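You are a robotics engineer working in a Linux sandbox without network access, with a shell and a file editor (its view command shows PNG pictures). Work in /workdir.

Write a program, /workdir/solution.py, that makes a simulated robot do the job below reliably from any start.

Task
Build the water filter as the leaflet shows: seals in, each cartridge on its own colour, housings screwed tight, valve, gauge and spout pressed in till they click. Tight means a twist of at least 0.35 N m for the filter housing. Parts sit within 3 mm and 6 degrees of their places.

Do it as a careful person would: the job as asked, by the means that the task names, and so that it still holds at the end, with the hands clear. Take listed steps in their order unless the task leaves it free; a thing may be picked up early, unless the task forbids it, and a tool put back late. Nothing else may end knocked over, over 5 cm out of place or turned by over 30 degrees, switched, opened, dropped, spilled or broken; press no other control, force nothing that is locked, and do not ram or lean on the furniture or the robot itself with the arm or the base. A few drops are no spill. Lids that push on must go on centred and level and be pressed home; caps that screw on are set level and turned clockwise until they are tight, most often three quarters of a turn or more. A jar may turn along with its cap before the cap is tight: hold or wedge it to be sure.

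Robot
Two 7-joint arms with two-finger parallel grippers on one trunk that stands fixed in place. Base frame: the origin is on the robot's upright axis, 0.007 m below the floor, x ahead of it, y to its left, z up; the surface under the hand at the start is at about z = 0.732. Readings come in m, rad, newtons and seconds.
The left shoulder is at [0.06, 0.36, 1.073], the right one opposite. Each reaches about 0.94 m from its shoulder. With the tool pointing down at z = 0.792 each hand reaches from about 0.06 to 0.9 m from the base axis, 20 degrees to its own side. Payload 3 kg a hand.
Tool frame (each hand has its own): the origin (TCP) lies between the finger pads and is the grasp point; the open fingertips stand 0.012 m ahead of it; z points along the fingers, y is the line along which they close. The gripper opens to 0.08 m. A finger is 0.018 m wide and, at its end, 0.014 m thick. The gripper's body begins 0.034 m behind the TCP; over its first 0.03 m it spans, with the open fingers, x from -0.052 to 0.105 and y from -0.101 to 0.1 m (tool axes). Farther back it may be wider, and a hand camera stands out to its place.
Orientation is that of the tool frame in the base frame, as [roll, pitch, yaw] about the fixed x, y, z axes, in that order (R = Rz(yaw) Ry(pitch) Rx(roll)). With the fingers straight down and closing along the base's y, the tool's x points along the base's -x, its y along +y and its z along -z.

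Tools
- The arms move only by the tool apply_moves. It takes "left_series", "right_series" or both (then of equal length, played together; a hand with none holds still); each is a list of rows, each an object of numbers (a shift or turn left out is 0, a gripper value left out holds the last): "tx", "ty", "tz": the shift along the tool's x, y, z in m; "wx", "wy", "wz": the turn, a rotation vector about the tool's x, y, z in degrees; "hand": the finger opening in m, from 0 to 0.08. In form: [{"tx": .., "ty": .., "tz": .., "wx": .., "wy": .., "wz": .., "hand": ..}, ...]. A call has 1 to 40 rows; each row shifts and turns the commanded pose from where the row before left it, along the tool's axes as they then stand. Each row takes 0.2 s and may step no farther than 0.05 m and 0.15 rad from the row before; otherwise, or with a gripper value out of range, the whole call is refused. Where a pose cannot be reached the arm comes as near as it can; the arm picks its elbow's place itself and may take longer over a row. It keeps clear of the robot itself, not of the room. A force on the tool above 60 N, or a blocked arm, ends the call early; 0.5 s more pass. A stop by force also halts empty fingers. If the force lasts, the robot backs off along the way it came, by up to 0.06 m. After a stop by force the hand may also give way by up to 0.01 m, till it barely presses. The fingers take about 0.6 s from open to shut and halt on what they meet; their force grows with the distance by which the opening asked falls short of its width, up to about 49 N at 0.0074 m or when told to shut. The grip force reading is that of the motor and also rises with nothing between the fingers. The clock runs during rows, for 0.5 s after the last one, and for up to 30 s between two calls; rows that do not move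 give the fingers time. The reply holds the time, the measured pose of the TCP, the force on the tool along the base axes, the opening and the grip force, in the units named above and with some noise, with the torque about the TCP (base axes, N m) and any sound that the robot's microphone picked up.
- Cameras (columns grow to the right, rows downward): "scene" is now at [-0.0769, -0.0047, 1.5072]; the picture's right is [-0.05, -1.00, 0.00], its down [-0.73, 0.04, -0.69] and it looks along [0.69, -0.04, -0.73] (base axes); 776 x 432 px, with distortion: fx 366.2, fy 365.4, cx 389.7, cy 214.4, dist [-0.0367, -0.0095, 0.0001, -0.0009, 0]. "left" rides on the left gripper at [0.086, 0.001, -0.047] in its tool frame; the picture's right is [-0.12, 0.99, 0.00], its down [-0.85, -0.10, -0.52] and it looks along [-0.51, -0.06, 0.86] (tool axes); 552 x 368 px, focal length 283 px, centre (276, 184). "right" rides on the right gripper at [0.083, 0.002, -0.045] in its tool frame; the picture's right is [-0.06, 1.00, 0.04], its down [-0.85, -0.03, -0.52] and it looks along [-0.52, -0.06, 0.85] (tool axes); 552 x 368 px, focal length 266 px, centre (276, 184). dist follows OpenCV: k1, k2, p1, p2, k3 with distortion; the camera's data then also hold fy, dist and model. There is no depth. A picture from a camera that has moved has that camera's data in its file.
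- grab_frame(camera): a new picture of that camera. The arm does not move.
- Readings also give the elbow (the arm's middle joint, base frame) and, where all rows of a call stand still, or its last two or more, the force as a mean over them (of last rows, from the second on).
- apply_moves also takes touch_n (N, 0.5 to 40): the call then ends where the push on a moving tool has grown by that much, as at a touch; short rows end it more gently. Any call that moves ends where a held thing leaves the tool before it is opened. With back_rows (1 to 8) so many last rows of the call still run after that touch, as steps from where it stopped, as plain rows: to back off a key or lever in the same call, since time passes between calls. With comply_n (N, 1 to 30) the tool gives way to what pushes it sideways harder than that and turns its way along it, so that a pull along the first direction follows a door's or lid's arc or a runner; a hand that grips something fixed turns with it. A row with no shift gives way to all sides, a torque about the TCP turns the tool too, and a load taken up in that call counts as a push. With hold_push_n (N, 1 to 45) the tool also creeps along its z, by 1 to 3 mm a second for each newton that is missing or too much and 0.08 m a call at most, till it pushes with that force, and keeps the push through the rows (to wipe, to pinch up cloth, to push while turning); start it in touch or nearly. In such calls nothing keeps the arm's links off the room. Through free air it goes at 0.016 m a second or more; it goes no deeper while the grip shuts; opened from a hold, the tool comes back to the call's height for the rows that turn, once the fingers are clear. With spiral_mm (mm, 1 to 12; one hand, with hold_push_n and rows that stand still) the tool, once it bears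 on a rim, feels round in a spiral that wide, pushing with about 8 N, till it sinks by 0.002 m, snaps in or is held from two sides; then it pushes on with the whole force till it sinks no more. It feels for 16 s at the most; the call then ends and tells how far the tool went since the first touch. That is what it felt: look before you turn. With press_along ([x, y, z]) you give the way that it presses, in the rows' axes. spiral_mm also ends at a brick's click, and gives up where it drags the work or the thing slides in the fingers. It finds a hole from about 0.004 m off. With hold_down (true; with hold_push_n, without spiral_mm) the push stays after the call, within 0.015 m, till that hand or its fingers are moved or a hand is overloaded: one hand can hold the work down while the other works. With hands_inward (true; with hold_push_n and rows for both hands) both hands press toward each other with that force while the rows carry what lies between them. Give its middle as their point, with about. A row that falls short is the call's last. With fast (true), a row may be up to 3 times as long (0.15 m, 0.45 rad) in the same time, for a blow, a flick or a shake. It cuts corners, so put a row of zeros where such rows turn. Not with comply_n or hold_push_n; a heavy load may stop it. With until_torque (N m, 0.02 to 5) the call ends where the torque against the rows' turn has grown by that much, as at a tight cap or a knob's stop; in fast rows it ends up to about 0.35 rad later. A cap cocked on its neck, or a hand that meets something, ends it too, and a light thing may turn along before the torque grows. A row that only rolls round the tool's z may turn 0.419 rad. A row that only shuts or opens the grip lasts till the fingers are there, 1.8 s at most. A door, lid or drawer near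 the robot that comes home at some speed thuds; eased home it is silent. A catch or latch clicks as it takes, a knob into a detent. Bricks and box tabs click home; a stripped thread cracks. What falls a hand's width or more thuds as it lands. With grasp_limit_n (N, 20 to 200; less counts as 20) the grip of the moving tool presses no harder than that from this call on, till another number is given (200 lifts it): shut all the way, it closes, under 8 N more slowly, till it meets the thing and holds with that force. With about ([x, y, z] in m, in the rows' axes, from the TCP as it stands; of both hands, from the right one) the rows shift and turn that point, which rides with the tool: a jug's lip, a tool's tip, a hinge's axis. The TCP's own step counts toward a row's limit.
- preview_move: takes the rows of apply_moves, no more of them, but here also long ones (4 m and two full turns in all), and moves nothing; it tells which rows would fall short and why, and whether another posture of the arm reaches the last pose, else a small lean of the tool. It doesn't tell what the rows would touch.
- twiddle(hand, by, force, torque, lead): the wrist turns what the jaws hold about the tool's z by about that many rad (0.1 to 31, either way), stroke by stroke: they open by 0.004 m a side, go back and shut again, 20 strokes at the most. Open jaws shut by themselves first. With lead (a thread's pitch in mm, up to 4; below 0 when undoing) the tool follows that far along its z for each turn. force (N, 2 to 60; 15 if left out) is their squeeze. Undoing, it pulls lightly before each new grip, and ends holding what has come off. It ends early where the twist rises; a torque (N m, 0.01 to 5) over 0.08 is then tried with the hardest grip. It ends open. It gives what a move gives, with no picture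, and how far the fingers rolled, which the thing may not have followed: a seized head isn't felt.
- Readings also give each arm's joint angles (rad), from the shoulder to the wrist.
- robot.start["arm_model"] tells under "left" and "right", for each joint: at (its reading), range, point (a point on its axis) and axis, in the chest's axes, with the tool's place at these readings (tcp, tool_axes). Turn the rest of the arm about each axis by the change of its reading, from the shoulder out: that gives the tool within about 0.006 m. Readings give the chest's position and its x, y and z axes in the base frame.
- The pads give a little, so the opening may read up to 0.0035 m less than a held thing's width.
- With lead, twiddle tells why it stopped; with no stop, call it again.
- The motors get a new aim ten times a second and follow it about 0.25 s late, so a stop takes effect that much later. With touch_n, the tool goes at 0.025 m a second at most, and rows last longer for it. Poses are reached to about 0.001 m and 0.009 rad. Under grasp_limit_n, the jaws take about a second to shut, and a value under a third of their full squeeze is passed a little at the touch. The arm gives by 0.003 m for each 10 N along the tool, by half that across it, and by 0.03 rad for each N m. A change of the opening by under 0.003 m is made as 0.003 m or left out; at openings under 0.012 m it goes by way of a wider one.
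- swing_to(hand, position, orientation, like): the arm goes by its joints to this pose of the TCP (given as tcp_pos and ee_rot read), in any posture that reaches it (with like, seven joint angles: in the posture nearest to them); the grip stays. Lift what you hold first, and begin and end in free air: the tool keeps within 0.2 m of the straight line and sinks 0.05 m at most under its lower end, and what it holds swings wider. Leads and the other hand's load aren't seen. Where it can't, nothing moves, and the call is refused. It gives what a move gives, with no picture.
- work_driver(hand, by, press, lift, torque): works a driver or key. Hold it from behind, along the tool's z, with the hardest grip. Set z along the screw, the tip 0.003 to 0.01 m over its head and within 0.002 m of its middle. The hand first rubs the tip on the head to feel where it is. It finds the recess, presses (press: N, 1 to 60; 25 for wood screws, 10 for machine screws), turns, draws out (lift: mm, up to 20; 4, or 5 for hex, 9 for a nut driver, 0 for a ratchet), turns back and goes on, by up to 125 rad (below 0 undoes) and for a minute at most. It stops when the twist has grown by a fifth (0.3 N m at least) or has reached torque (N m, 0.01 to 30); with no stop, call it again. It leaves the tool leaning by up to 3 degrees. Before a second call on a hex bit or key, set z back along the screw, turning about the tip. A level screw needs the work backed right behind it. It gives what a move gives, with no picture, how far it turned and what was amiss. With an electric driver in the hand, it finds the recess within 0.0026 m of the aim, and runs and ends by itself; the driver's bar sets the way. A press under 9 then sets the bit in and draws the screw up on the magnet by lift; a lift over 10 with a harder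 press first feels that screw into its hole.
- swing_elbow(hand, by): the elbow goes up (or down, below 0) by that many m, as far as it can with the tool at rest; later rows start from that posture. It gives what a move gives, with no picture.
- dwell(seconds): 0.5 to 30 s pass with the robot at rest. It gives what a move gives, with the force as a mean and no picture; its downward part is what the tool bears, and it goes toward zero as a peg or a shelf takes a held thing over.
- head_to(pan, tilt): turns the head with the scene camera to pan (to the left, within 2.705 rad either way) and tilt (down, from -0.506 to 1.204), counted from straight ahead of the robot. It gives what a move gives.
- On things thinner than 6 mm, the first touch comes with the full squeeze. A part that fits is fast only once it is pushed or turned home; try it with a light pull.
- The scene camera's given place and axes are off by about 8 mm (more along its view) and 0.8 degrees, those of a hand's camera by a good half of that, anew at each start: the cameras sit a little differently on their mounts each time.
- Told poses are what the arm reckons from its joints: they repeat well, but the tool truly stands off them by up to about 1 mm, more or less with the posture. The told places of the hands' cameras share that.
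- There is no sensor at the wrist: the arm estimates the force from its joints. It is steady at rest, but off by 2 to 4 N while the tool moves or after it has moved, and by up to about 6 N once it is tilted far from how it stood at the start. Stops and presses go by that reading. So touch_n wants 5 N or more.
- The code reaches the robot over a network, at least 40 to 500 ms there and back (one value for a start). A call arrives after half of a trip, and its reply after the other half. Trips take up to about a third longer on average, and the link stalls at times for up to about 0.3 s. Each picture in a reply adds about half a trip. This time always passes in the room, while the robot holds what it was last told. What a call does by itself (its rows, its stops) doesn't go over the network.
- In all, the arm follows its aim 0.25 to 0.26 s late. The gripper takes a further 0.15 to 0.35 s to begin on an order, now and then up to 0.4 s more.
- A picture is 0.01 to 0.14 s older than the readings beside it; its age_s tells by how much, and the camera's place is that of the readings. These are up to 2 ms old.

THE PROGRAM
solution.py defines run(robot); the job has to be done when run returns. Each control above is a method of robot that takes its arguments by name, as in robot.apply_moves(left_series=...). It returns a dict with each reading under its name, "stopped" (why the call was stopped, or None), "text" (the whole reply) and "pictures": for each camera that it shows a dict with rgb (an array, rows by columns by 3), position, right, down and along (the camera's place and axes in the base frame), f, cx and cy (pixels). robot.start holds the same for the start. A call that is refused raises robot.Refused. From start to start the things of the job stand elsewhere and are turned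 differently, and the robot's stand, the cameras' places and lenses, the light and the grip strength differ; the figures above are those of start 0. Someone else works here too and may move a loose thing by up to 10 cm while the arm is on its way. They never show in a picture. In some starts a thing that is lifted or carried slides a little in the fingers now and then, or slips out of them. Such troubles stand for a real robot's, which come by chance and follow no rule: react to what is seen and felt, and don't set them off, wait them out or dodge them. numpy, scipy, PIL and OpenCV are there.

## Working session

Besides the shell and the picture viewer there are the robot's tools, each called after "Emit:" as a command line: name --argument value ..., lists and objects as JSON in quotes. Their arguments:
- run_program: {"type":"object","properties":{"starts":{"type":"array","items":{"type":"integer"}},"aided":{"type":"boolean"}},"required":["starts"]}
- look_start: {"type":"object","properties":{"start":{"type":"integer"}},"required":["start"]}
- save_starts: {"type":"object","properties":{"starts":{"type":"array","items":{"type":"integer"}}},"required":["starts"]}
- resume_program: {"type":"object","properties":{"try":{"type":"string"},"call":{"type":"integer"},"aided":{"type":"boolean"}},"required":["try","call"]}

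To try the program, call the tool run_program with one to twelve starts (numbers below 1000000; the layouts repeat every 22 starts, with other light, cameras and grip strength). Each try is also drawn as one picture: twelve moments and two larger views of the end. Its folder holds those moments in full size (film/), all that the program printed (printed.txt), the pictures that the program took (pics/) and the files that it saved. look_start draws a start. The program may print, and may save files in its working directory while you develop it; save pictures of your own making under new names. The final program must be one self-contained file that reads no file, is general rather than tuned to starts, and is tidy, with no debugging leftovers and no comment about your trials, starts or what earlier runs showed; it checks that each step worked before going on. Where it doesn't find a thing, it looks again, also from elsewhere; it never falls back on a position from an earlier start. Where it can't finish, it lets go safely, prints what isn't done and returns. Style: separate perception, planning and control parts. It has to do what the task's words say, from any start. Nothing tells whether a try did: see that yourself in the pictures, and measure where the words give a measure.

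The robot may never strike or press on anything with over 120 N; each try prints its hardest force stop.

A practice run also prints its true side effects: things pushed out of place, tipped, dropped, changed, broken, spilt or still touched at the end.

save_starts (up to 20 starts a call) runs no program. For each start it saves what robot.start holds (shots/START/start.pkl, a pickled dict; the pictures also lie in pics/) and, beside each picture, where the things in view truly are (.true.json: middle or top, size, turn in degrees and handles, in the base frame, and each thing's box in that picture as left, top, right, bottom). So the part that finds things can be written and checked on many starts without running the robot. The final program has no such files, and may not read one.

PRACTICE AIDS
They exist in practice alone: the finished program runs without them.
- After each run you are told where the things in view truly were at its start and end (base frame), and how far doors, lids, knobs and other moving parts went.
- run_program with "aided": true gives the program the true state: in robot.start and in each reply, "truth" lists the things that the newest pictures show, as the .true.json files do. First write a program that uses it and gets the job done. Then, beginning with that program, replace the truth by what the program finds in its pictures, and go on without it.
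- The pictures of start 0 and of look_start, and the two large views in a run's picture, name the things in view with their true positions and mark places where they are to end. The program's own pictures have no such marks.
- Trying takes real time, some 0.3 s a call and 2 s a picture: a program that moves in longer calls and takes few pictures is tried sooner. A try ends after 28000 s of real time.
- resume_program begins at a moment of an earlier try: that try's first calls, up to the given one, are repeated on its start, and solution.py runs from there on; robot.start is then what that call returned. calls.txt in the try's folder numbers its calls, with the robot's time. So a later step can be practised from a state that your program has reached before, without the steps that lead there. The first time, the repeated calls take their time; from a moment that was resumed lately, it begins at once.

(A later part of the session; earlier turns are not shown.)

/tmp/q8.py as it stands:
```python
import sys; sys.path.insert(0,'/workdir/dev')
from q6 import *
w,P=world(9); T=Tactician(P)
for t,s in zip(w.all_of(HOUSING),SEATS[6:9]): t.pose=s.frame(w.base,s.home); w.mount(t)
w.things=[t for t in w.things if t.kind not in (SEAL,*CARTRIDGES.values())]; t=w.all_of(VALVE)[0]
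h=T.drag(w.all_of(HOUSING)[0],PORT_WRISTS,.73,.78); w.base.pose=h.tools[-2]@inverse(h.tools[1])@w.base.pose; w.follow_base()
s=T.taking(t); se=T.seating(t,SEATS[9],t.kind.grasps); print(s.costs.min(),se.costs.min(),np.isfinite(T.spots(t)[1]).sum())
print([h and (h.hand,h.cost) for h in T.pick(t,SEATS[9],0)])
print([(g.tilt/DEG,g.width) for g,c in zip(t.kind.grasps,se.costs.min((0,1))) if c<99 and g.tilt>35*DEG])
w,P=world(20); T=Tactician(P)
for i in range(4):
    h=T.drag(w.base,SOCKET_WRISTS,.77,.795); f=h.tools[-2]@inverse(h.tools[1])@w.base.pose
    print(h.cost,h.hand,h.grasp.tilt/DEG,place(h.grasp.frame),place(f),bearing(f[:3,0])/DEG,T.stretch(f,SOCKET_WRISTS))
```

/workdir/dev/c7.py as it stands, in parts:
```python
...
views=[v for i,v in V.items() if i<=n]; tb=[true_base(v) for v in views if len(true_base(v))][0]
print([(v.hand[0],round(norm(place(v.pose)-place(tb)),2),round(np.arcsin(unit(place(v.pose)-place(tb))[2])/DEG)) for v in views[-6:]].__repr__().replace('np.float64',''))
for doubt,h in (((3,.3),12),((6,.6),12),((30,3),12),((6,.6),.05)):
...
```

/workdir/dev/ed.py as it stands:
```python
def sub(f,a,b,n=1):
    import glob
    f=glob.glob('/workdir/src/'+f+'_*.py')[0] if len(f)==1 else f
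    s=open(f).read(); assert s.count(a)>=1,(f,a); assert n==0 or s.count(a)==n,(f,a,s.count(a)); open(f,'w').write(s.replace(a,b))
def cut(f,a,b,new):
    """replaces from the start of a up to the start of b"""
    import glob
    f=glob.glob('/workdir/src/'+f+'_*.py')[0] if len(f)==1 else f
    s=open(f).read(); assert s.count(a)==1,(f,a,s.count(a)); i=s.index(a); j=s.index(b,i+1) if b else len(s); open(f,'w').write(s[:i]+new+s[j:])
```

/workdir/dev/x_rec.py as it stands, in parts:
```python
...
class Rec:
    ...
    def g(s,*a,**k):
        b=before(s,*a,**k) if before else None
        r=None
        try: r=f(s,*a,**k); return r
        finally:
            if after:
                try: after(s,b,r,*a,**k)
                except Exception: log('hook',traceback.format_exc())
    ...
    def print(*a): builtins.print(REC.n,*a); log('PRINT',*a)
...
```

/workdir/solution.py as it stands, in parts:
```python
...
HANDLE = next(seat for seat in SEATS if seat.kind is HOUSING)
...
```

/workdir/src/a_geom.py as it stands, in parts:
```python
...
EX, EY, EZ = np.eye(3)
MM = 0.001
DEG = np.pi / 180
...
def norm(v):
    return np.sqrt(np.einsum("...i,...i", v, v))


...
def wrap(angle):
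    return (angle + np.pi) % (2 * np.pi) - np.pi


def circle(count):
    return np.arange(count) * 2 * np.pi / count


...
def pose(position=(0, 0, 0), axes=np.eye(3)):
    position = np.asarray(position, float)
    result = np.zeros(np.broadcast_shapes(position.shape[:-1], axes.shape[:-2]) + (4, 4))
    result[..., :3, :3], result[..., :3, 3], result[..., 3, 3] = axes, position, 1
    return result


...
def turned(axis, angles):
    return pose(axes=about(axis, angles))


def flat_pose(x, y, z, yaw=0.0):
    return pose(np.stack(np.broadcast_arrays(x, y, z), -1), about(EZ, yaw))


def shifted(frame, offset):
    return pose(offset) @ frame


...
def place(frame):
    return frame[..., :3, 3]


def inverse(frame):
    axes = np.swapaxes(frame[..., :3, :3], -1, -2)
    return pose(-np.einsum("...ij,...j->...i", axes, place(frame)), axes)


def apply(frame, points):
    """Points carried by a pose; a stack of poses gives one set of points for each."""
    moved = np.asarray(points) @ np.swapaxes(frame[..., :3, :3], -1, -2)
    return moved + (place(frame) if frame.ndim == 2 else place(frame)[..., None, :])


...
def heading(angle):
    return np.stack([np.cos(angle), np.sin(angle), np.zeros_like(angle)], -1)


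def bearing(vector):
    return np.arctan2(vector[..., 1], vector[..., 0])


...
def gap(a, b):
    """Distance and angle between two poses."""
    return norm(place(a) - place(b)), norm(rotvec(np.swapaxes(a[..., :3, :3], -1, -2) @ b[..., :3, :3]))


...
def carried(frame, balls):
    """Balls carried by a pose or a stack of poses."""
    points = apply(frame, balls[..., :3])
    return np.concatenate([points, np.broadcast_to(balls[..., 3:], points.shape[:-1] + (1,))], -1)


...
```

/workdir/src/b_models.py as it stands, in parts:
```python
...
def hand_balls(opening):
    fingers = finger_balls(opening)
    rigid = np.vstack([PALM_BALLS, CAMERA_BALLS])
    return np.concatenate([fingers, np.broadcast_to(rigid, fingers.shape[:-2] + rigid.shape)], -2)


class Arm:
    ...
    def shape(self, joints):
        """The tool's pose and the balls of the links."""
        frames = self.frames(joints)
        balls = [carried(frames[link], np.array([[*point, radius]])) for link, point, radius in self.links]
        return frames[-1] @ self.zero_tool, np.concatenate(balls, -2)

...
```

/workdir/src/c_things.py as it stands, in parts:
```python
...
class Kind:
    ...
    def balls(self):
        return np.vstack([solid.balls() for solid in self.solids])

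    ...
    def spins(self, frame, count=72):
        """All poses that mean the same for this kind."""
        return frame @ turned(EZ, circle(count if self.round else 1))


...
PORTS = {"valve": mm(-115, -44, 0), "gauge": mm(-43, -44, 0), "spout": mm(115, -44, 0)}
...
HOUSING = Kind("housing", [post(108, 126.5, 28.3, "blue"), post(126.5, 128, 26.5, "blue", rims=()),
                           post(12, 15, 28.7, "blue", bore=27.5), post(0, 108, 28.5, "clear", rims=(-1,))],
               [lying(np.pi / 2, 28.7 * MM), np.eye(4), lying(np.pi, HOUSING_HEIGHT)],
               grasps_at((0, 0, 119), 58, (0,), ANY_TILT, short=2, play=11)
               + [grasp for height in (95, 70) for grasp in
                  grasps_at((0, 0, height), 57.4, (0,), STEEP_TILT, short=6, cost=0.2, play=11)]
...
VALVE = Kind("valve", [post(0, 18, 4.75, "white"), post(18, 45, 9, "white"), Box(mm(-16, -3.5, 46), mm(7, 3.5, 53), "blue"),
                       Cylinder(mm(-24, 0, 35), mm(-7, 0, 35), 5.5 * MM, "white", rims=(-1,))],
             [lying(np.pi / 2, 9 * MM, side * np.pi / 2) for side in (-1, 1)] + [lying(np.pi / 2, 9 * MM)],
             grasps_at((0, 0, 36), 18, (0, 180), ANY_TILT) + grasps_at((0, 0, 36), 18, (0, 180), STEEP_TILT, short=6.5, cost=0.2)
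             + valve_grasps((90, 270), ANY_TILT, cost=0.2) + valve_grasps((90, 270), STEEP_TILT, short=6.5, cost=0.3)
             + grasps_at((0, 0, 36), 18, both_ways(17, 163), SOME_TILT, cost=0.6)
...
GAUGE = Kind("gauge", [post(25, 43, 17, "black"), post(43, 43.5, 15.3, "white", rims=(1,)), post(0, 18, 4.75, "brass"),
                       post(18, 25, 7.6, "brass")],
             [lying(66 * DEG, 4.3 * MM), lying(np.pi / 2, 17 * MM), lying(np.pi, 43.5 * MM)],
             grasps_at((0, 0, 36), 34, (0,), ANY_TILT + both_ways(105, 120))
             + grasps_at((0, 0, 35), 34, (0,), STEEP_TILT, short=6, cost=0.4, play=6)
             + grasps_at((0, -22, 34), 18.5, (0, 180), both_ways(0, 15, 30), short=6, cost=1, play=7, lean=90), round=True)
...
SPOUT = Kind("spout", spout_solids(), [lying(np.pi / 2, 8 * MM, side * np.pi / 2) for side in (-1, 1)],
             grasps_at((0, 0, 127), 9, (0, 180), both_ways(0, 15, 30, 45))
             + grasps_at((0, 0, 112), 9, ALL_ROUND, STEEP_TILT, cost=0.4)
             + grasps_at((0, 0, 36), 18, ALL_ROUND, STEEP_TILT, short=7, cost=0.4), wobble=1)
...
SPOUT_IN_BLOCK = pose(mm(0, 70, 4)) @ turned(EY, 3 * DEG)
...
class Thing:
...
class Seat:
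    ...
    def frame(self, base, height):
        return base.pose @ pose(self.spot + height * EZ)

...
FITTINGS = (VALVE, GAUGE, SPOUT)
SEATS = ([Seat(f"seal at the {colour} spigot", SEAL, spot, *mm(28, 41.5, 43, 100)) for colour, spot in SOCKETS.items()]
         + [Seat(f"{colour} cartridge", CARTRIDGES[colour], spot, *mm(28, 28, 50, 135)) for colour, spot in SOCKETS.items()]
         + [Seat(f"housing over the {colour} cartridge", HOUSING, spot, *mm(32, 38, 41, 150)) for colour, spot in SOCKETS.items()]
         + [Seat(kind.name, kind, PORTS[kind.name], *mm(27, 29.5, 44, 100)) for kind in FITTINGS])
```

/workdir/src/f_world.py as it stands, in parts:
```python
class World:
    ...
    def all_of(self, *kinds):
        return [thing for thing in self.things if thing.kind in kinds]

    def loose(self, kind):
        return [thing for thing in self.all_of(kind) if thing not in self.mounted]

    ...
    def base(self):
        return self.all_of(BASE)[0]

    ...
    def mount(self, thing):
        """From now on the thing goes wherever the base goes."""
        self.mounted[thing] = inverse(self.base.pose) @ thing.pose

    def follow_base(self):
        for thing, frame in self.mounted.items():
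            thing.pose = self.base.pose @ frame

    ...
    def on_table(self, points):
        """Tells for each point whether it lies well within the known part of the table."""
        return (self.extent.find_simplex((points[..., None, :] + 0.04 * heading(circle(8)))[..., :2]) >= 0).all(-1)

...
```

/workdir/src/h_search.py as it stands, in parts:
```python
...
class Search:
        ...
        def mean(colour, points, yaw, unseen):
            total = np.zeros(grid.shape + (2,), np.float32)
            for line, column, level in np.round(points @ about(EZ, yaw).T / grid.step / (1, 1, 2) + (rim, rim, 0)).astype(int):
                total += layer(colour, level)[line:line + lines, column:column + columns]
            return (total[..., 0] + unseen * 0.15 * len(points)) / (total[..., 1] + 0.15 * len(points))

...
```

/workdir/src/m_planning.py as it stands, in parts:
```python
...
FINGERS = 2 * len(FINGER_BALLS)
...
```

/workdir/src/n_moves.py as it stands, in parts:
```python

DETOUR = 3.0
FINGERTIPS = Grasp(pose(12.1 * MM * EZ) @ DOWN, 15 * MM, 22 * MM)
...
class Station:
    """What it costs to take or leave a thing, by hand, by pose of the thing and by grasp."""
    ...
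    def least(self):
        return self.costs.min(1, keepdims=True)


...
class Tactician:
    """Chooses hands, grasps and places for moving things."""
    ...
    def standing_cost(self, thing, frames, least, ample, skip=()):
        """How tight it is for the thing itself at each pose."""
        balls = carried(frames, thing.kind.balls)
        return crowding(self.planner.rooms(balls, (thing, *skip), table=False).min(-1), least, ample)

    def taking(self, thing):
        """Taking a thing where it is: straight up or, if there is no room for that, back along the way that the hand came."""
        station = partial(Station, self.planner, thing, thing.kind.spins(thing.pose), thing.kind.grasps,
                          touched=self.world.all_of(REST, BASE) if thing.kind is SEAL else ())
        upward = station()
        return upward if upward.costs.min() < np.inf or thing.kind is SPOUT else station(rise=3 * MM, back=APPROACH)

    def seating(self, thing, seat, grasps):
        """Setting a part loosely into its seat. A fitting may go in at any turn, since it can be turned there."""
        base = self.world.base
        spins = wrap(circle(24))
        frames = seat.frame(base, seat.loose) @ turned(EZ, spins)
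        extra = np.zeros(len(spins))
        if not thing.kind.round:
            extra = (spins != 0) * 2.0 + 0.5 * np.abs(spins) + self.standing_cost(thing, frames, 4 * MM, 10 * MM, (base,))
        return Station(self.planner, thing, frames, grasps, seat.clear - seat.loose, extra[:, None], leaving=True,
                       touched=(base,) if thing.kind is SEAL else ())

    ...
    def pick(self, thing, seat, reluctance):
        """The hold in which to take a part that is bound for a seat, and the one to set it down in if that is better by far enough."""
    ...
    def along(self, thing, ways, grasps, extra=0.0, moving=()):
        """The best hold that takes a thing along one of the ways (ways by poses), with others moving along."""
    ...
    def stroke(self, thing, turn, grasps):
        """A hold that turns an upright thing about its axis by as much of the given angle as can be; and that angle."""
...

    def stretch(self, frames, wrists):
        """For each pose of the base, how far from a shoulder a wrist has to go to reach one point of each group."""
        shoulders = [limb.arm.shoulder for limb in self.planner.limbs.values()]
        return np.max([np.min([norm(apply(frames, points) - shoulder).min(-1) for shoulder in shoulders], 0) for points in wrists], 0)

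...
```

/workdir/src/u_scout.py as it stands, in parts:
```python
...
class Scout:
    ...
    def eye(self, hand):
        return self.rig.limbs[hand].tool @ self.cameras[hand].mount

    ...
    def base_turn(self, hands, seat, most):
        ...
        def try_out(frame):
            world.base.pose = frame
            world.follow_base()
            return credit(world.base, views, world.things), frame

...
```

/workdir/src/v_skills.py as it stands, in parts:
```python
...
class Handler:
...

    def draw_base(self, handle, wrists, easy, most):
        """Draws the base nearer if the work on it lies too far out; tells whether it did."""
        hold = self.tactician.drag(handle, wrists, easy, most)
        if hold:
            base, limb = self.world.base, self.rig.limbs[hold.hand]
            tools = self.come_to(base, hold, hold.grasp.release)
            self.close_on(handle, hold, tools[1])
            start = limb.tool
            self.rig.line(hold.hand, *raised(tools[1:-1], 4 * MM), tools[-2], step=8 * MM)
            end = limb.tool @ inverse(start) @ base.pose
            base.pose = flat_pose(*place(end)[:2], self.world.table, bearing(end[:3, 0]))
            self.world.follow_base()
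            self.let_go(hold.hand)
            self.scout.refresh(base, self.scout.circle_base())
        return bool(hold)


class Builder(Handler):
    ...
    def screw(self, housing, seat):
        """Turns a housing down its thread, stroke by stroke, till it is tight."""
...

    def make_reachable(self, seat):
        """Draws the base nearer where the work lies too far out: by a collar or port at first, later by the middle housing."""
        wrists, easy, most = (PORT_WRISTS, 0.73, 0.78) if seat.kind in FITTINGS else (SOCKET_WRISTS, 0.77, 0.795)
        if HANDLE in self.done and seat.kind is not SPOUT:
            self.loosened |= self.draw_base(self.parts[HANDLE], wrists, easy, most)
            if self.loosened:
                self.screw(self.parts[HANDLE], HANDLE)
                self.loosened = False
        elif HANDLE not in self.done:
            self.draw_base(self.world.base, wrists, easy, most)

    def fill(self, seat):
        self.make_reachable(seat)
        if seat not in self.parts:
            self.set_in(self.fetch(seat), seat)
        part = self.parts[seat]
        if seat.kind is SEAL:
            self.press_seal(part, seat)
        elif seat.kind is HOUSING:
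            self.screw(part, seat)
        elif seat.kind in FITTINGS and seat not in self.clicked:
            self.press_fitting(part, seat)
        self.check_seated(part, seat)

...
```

```bash
cd /workdir/dev; export OMP_NUM_THREADS=1; head -7 /tmp/q8.py > /tmp/q9.py; cat >> /tmp/q9.py <<'E'
G=t.kind.grasps; e=np.argsort(s.costs.min((0,1)))[:6]; print(s.least[...,e])
spots,costs=T.spots(t)
L=Station(P,t,spots,[G[i] for i in e],extra=costs[:,None]+s.least[...,e],leaving=True); print(L.costs.min(1))
A=Station(P,t,spots[:100],G); ok=np.isfinite(A.costs.min((0,1))); print([(round(g.tilt/DEG),round(g.width*1e3),float(c.round(1))) for g,o,c in zip(G,ok,se.costs.min((0,1))) if o])
print(w.base.pose[:2,3],bearing(w.base.pose[:3,0])/DEG,apply(w.base.pose,PORTS['valve']))
E
python /tmp/q9.py | sed 's/np.float64//g'
```

```text
3.4095231300280595 0.8807355905704752 385
[[[3.6434 4.5996    inf    inf    inf    inf]]

 [[3.4095 3.9171    inf    inf    inf    inf]]]
[[5.7359 6.1751    inf    inf    inf    inf]
 [6.0344 5.6208    inf    inf    inf    inf]]
[(105, 33, inf), (90, 33, inf), (78, 33, inf), (66, 33, inf), (54, 33, inf), (42, 33, inf), (66, 33, inf), (78, 33, inf), (90, 33, inf), (105, 33, inf), (120, 33, inf), (105, 33, inf), (90, 33, inf), (78, 33, inf), (66, 33, inf), (54, 33, inf), (42, 33, inf), (66, 33, inf), (78, 33, inf), (90, 33, inf), (105, 33, inf), (120, 33, inf), (135, 33, inf), (135, 33, inf), (90, 10, inf), (78, 10, inf), (78, 10, inf), (90, 10, inf), (105, 10, inf), (105, 10, inf), (120, 10, inf), (90, 10, inf), (78, 10, inf), (78, 10, inf), (90, 10, inf), (105, 10, inf), (105, 10, inf), (120, 10, inf)]
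[ 0.709  -0.2651] 43.24333257106836 [ 0.6554 -0.3759  0.7314]
```

```bash
cd /workdir/dev; export OMP_NUM_THREADS=1; python - <<'E'
from ed import *
cut('n','''    def stretch(self''',None,'''    def overreach(self, frames, seats):
        """For each pose of the base, a rough cost of how far a wrist has to go from a shoulder to work at the seats."""
        shoulders = np.array([limb.arm.shoulder for limb in self.planner.limbs.values()])
        needs = [norm(apply(frames, seat.spot + wrists)[..., None, :] - shoulders).min((-1, -2)) - easy
                 for seat in seats for wrists, easy in WRISTS[seat.kind]]
        return 250 * np.max(needs, axis=0, initial=0)

    def hardship(self, frame, seats):
        """What the hardest of the work at the seats would cost with the base at a pose."""
        world, before, costs = self.world, self.world.base.pose, []
        world.move_base(frame)
        for seat in seats:
            part = Thing(seat.kind, np.eye(4))
            if seat.kind in FITTINGS:
                costs.append(self.seating(part, seat, seat.kind.grasps, 24 if seat.kind.round else 1).costs.min()
                             + self.seating(part, seat, grasps_from_rest(seat.kind)).costs.min() / 2)
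        world.move_base(before)
        return max(costs, default=self.overreach(frame, seats))

    def drag(self, handle, seats):
        """A hold on the handle that moves the base to where the work at the seats is easier; None if there is no need or way."""
        base, random, count = self.world.base, self.planner.random, 2500
        now = self.hardship(base.pose, seats)
        if now < TOO_HARD:
            return None
        shifts, yaws = random.laplace(0, 0.07, (count, 3)) * (1, 1, 0), wrap(random.laplace(0, 0.6, count))
        shares = np.linspace(0, 1, 7)
        ways = shifted(base.pose @ turned(EZ, yaws[:, None] * shares), shifts[:, None] * shares[:, None])
        costs = np.where(self.world.on_table(place(ways[:, -1])), 5 * norm(shifts) + 0.7 * np.abs(yaws), np.inf)
        costs += self.standing_cost(base, ways[:, 2:], 6 * MM, 30 * MM, self.world.mounted).mean(1)
        likely = np.argsort(costs + self.overreach(ways[:, -1], seats) / 2 + random.uniform(0, 3, count))[:20]
        hardships = np.array([self.hardship(frame, seats) for frame in ways[likely, -1]])
        ways, costs = ways[likely], costs[likely] + np.where(hardships < now - 2, hardships, np.inf)
        best = np.argsort(costs)[:5]
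        ways = handle.kind.spins((ways[best] @ inverse(base.pose) @ handle.pose)[:, :, None], 24).swapaxes(1, 2)
        hold = self.along(handle, np.vstack(ways), [grasp for grasp in handle.kind.grasps if grasp.tilt < 40 * DEG],
                          costs[best].repeat(ways.shape[1]), (base, *self.world.mounted))
        return hold if hold.cost < np.inf else None


@cache
def grasps_from_rest(kind):
    """The grasps in which a fitting can be taken as it usually lies or stands."""
    rests = np.array([SPOUT_IN_BLOCK] if kind is SPOUT else kind.rests[:1 if kind.round else 2])
    hands = ((grasp, carried(rests @ grasp.frame, hand_balls(grasp.opening))) for grasp in kind.grasps)
    margins = np.where(np.arange(len(hand_balls(0.0))) < FINGERS, 0, 5 * MM)
    return [grasp for grasp, balls in hands if (balls[..., 2] - balls[..., 3] > margins).all(-1).any()]


def wrist_points(tilt=0.0, *sides):
    """Where the wrist is, from a spot of the base, when the hand works there tilted towards each of the sides; in degrees."""
    return 0.05 * EZ + 0.207 * (np.cos(tilt * DEG) * EZ + np.sin(tilt * DEG) * heading(np.array(sides or [0]) * DEG))


WRISTS = {HOUSING: [(wrist_points(), 0.77)], VALVE: [(wrist_points(60, 180, 225, 270), 0.72), (wrist_points(25, 250), 0.73)],
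          GAUGE: [(wrist_points(30, 270), 0.73)], SPOUT: [(wrist_points(), 0.78)]}
''')
sub('n','''    def seating(self, thing, seat, grasps):''','''    def seating(self, thing, seat, grasps, turns=24):''')
sub('n','spins = wrap(circle(24))','spins = wrap(circle(turns))')
sub('n','DETOUR = 3.0','DETOUR, TOO_HARD = 3.0, 6.5')
sub('f','''    def follow_base(self):
''','''    def move_base(self, frame):
        self.base.pose = frame
        self.follow_base()

    def follow_base(self):
''')
sub('u','''            world.base.pose = frame
            world.follow_base()
''','''            world.move_base(frame)
''')
sub('v','''            base.pose = flat_pose(*place(end)[:2], self.world.table, bearing(end[:3, 0]))
            self.world.follow_base()
''','''            self.world.move_base(flat_pose(*place(end)[:2], self.world.table, bearing(end[:3, 0])))
''')
sub('v','''    def draw_base(self, handle, wrists, easy, most):
        """Draws the base nearer if the work on it lies too far out; tells whether it did."""
        hold = self.tactician.drag(handle, wrists, easy, most)
''','''    def draw_base(self, handle, seats):
        """Moves the base by a handle if the work at some seats is hard to reach; tells whether it did."""
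        hold = self.tactician.drag(handle, seats)
''')
cut('v','''    def make_reachable''','''    def fill''','''    def make_reachable(self, seat):
        """Moves the base where the work is hard to reach: by a collar or a port at first, later by the middle housing."""
        kinds = FITTINGS if seat.kind in FITTINGS else (HOUSING,)
        seats = [ahead for ahead in SEATS if ahead.kind in kinds and ahead not in self.done]
        if HANDLE not in self.done:
            self.draw_base(self.world.base, seats)
        else:
            self.loosened |= self.draw_base(self.parts[HANDLE], seats)
        if self.loosened:
            self.screw(self.parts[HANDLE], HANDLE)
            self.loosened = False

''')
E
cat > q1.py <<'E'
from worlds import *
for n in map(int,sys.argv[1:]):
    w,P=world(n); T=Tactician(P); out=[]; t0=time.time(); done=[]
    for i,seat in enumerate(SEATS):
        seats=[s for s in SEATS[i:] if s.kind in (FITTINGS if i>8 else (HOUSING,))]
        if i in(0,9,10,11): out.append('H%.1f'%T.hardship(w.base.pose,seats))
        h=T.drag(done[6] if i>6 else w.base,seats)
        if h:
          f=h.tools[-2]@inverse(h.tools[1])@w.base.pose; g=gap(f,w.base.pose); w.move_base(f); out.append('DRAG%d %.0f/%.0f c%.1f ->%.1f'%(i,g[0]*1e3,g[1]/DEG,h.cost,T.hardship(f,seats)))
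        ts=[t for t in w.all_of(seat.kind) if t not in done]
        for t in sorted(ts,key=lambda t:-T.taking(t).costs.min()) if seat.kind is HOUSING else ts:
            h,D=T.pick(t,seat,0)
            if h: break
        s=f"{seat.kind.name[:2]}:"+(f"{h.hand[0]}{np.degrees(h.grasp.tilt):.0f}/{(D or h).cost:.1f}" if h else f"X")+'D'*bool(D)
        t.pose=seat.frame(w.base,seat.home); done.append(t); w.mount(t)
        if t.kind is HOUSING:
            try: h,ang=T.stroke(t,-4.3,[g for g in t.kind.grasps if g.tilt<.01]); s+=f"[{-ang:.1f}/{h.cost:.1f}]" if h.cost>1.1 else ''
            except Failure: s+='[X]'
        if t.kind in FITTINGS or t.kind is HOUSING or not h or h.cost>1.5: out.append(s)
    print(n,' '.join(out),'t%.0f'%(time.time()-t0),flush=True)
E
(python q1.py 9 13 7 8 0 1 2 3 4 5 6 > /tmp/p1.txt 2>&1 & python q1.py 19 20 16 10 11 12 14 15 17 18 21 > /tmp/p2.txt 2>&1; wait; cat /tmp/p1.txt /tmp/p2.txt)
```

```text
9 H0.0 ho:l66/1.8 ho:l42/1.8 ho:l54/1.2 Hinf DRAG9 48/18 c3.8 ->2.4 va:X H0.5 ga:l54/6.0D H0.3 sp:r0/0.4 t73
13 H6.0 bl:r42/5.9 wh:l42/4.3 ho:l66/5.1 ho:r10/0.5 ho:l105/9.3D Hinf DRAG9 179/92 c4.1 ->1.2 va:l42/13.4D H0.5 ga:l30/2.1 H0.2 sp:l0/0.3 t79
7 H0.0 ho:r78/6.8 ho:r90/2.5 ho:l54/1.2 H3.2 va:r66/8.1 H0.5 ga:l54/6.8D H0.3 sp:r0/0.5 t31
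8 H0.0 ho:r66/3.9 ho:l90/6.4D ho:l66/2.1 H2.9 va:l105/13.0D H2.4 ga:l66/6.7D H0.3 sp:r0/0.4 t39
0 H0.0 se:r12/2.5 ho:r78/1.5 ho:r66/1.3 ho:r66/1.7 H1.0 va:r78/10.6D H0.5 ga:l54/1.1 H0.4 sp:r0/0.4 t29
1 H0.0 ho:r42/0.9 ho:r42/1.2 ho:r0/0.6 H1.3 va:r78/11.2D H0.5 ga:r90/6.6D H0.2 sp:r0/0.3 t34
2 H0.0 ho:r90/5.4 ho:l54/1.3 ho:r42/1.0 H1.3 va:r78/11.2D H0.6 ga:r30/1.2 H0.4 sp:r0/1.1 t29
3 H0.0 ho:r105/7.6D ho:r66/1.4 ho:r10/0.4 H1.1 va:r66/5.8 H0.6 ga:r66/1.7 H0.4 sp:r0/0.6 t32
4 H0.0 ho:r78/2.8 ho:r66/1.4 ho:r54/1.0 H1.4 va:r66/6.1 H0.5 ga:r66/3.0 H0.2 sp:r0/0.3 t25
5 H0.0 ho:l90/3.1 ho:r66/1.3 ho:r66/1.5 H1.2 va:r66/10.7D H0.5 ga:r54/1.3 H0.3 sp:r0/0.4 t30
6 H0.0 ho:l90/2.8 ho:l66/1.5 ho:r78/1.3 H1.4 va:r90/11.0D H0.6 ga:r66/3.7 H0.2 sp:r0/0.2 t29
19 H0.0 ho:l66/1.7 ho:l66/5.6D ho:l42/0.8 Hinf DRAG9 47/109 c3.7 ->1.4 va:l66/6.3 H0.5 ga:l66/3.6 H0.2 sp:r0/0.9 t76
20 H26.0 DRAG0 150/17 c6.8 ->2.4 ho:r78/2.1 ho:r54/1.5 ho:l42/4.2D H1.5 va:r105/10.7D H0.4 ga:l54/4.6D H0.2 sp:r0/0.3 t41
16 H13.0 DRAG0 67/70 c1.9 ->0.0 ho:r66/1.6 ho:r90/1.9 ho:l42/1.1 Hinf DRAG9 30/49 c2.6 ->1.1 va:l78/10.2D H0.5 ga:r90/6.5D H0.4 sp:r15/0.5 t74
10 H0.0 ho:r54/5.0 ho:r78/1.8 ho:l0/0.3 H1.3 va:r66/9.0 H0.5 ga:r66/1.4 H0.3 sp:r0/0.3 t32
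11 H0.0 ho:r90/4.4 ho:l66/1.9 ho:l0/0.2 H1.4 va:l105/10.7D H0.5 ga:r54/1.5 H0.3 sp:r0/0.3 t33
12 H0.0 ho:l66/1.4 ho:l66/1.4 ho:l0/0.4 H2.8 va:r105/10.4D H1.3 ga:r20/1.3 H0.4 sp:r0/0.7 t32
14 H0.0 ho:r66/1.2 ho:r66/1.5 ho:l0/0.3 H4.1 va:r90/11.2D H0.9 ga:l54/1.6 H0.3 sp:r0/0.3 t31
15 H0.0 ho:r90/3.0 ho:l78/1.5 ho:r42/0.9 H1.3 va:r105/12.8D H0.5 ga:r54/1.0 H0.2 sp:r0/0.3 t30
17 H0.0 ho:r54/1.7 ho:l42/0.9 ho:r42/0.9 H2.4 va:r120/11.3D H0.5 ga:r66/5.2D H0.2 sp:r42/2.1 t32
18 H0.0 wh:r30/1.6 ho:l78/1.5 ho:l90/2.7 ho:r10/0.5 H2.0 va:l66/6.7 H0.6 ga:l54/1.2 H0.2 sp:r0/0.4 t28
21 H0.0 ho:l78/1.6 ho:l54/1.2 ho:r42/1.0 H1.0 va:r66/5.8 H0.5 ga:r54/0.9 H0.4 sp:r0/0.8 t25
```

```bash
cd /workdir/dev; export OMP_NUM_THREADS=1; python - <<'E'
from ed import *
cut('n','''@cache
def grasps_from_rest''','''def wrist_points''','')
cut('n','''    def hardship''','''    def drag''','''    def handy(self, kind):
        """The grasps in which a kind can be taken with ease, where it is or from elsewhere on the table."""
        part = Thing(kind, np.eye(4))
        frames = np.vstack(kind.spins(self.spots(part, 80)[0][:, None], 4))
        stations = [Station(self.planner, part, frames, kind.grasps), *map(self.taking, self.world.loose(kind))]
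        return [grasp for grasp, *costs in zip(kind.grasps, *(station.costs.min((0, 1)) for station in stations)) if min(costs) < 4]

    def hardship(self, frames, seats):
        """For each pose of the base, what the hardest of the work at the seats would cost."""
        if seats[0].kind not in FITTINGS:
            return self.overreach(frames, seats)
        world, before, costs = self.world, self.world.base.pose, np.zeros(len(frames))
        for seat in seats:
            part, handy = Thing(seat.kind, np.eye(4)), self.handy(seat.kind) or seat.kind.grasps
            for index, frame in enumerate(frames):
                world.move_base(frame)
                pressing = self.seating(part, seat, part.kind.grasps, 24 if part.kind.round else 1)
                costs[index] = max(costs[index], pressing.costs.min() + self.seating(part, seat, handy).costs.min())
            world.move_base(before)
        return costs

''')
sub('n','now = self.hardship(base.pose, seats)','now = self.hardship(base.pose[None], seats)[0]')
sub('n','np.array([self.hardship(frame, seats) for frame in ways[likely, -1]])','self.hardship(ways[likely, -1], seats)')
E
sed -i 's/T.hardship(w.base.pose,seats)/T.hardship(w.base.pose[None],seats)[0]/; s/T.hardship(f,seats)/T.hardship(f[None],seats)[0]/' q1.py
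(python q1.py 9 13 7 8 0 1 2 3 4 5 6 > /tmp/p1.txt 2>&1 & python q1.py 19 20 16 10 11 12 14 15 17 18 21 > /tmp/p2.txt 2>&1; wait; cat /tmp/p1.txt /tmp/p2.txt | sed 's/ho:[^ ]* //g')
```

```text
Still running in the background as job /tmp/bash_jobs.1000/d6ace97c7240 (pid 5940).
```

```bash
cd /workdir; cat /tmp/bash_jobs.1000/d6ace97c7240/rc; cat /tmp/p1.txt /tmp/p2.txt | cut -c1-220; ps aux | grep python | head; wc -l src/*.py
```

```text
9 H0.0 ho:l66/1.8 ho:l42/1.8 ho:l54/1.2 Hinf DRAG9 48/18 c5.7 ->4.3 va:X H0.6 ga:l54/6.0D H0.3 sp:r0/0.4 t152
13 H6.0 bl:r42/5.9 wh:l42/4.3 ho:l66/5.1 ho:r10/0.5 ho:l105/9.3D Hinf DRAG9 179/92 c4.7 ->1.9 va:l42/13.4D H0.6 ga:l30/2.1 H0.3 sp:l0/0.3 t160
7 H0.0 ho:r78/6.8 ho:r90/2.5 ho:l54/1.2 H5.7 va:r66/8.1 H0.7 ga:l54/6.8D H0.4 sp:r0/0.5 t86
8 H0.0 ho:r66/3.9 ho:l90/6.4D ho:l66/2.1 H5.2 va:l105/13.0D H3.3 ga:l66/6.7D H0.4 sp:r0/0.4 t98
0 H0.0 se:r12/2.5 ho:r78/1.5 ho:r66/1.3 ho:r66/1.7 H1.5 va:r78/10.6D H0.6 ga:l54/1.1 H0.5 sp:r0/0.4 t84
19 H0.0 ho:l66/1.7 ho:l66/5.6D ho:l42/0.8 Hinf DRAG9 47/109 c4.5 ->2.2 va:l66/6.3 H0.7 ga:l66/3.6 H0.3 sp:r0/0.9 t159
20 H26.0 DRAG0 150/17 c6.8 ->2.4 ho:r78/2.1 ho:r54/1.5 ho:l42/4.2D H2.3 va:r105/10.7D H0.6 ga:l54/4.6D H0.2 sp:r0/0.3 t91
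16 H13.0 DRAG0 67/70 c1.9 ->0.0 ho:r66/1.6 ho:r90/1.9 ho:l42/1.1 Hinf DRAG9 33/67 c3.1 ->1.6 va:l78/10.2D H0.6 ga:l90/6.6D H0.5 sp:r15/0.5 t165
10 H0.0 ho:r54/5.0 ho:r78/1.8 ho:l0/0.3 H1.9 va:r66/9.0 H0.7 ga:r66/1.4 H0.3 sp:r0/0.3 t91
11 H0.0 ho:r90/4.4 ho:l66/1.9 ho:l0/0.2 H2.0 va:l105/10.7D H0.7 ga:r54/1.5 H0.4 sp:r0/0.3 t88
agent     6076  0.0  0.0   4320  2636 ?        S    13:11   0:00 grep python
   323 src/a_geom.py
   127 src/b_models.py
   267 src/c_things.py
    78 src/f_world.py
   351 src/g_views.py
   221 src/h_search.py
   229 src/m_planning.py
   207 src/n_moves.py
   154 src/t_rig.py
   315 src/u_scout.py
   354 src/v_skills.py
  2626 totalcat: /tmp/bash_jobs.1000/d6ace97c7240/rc: No such file or directory
```

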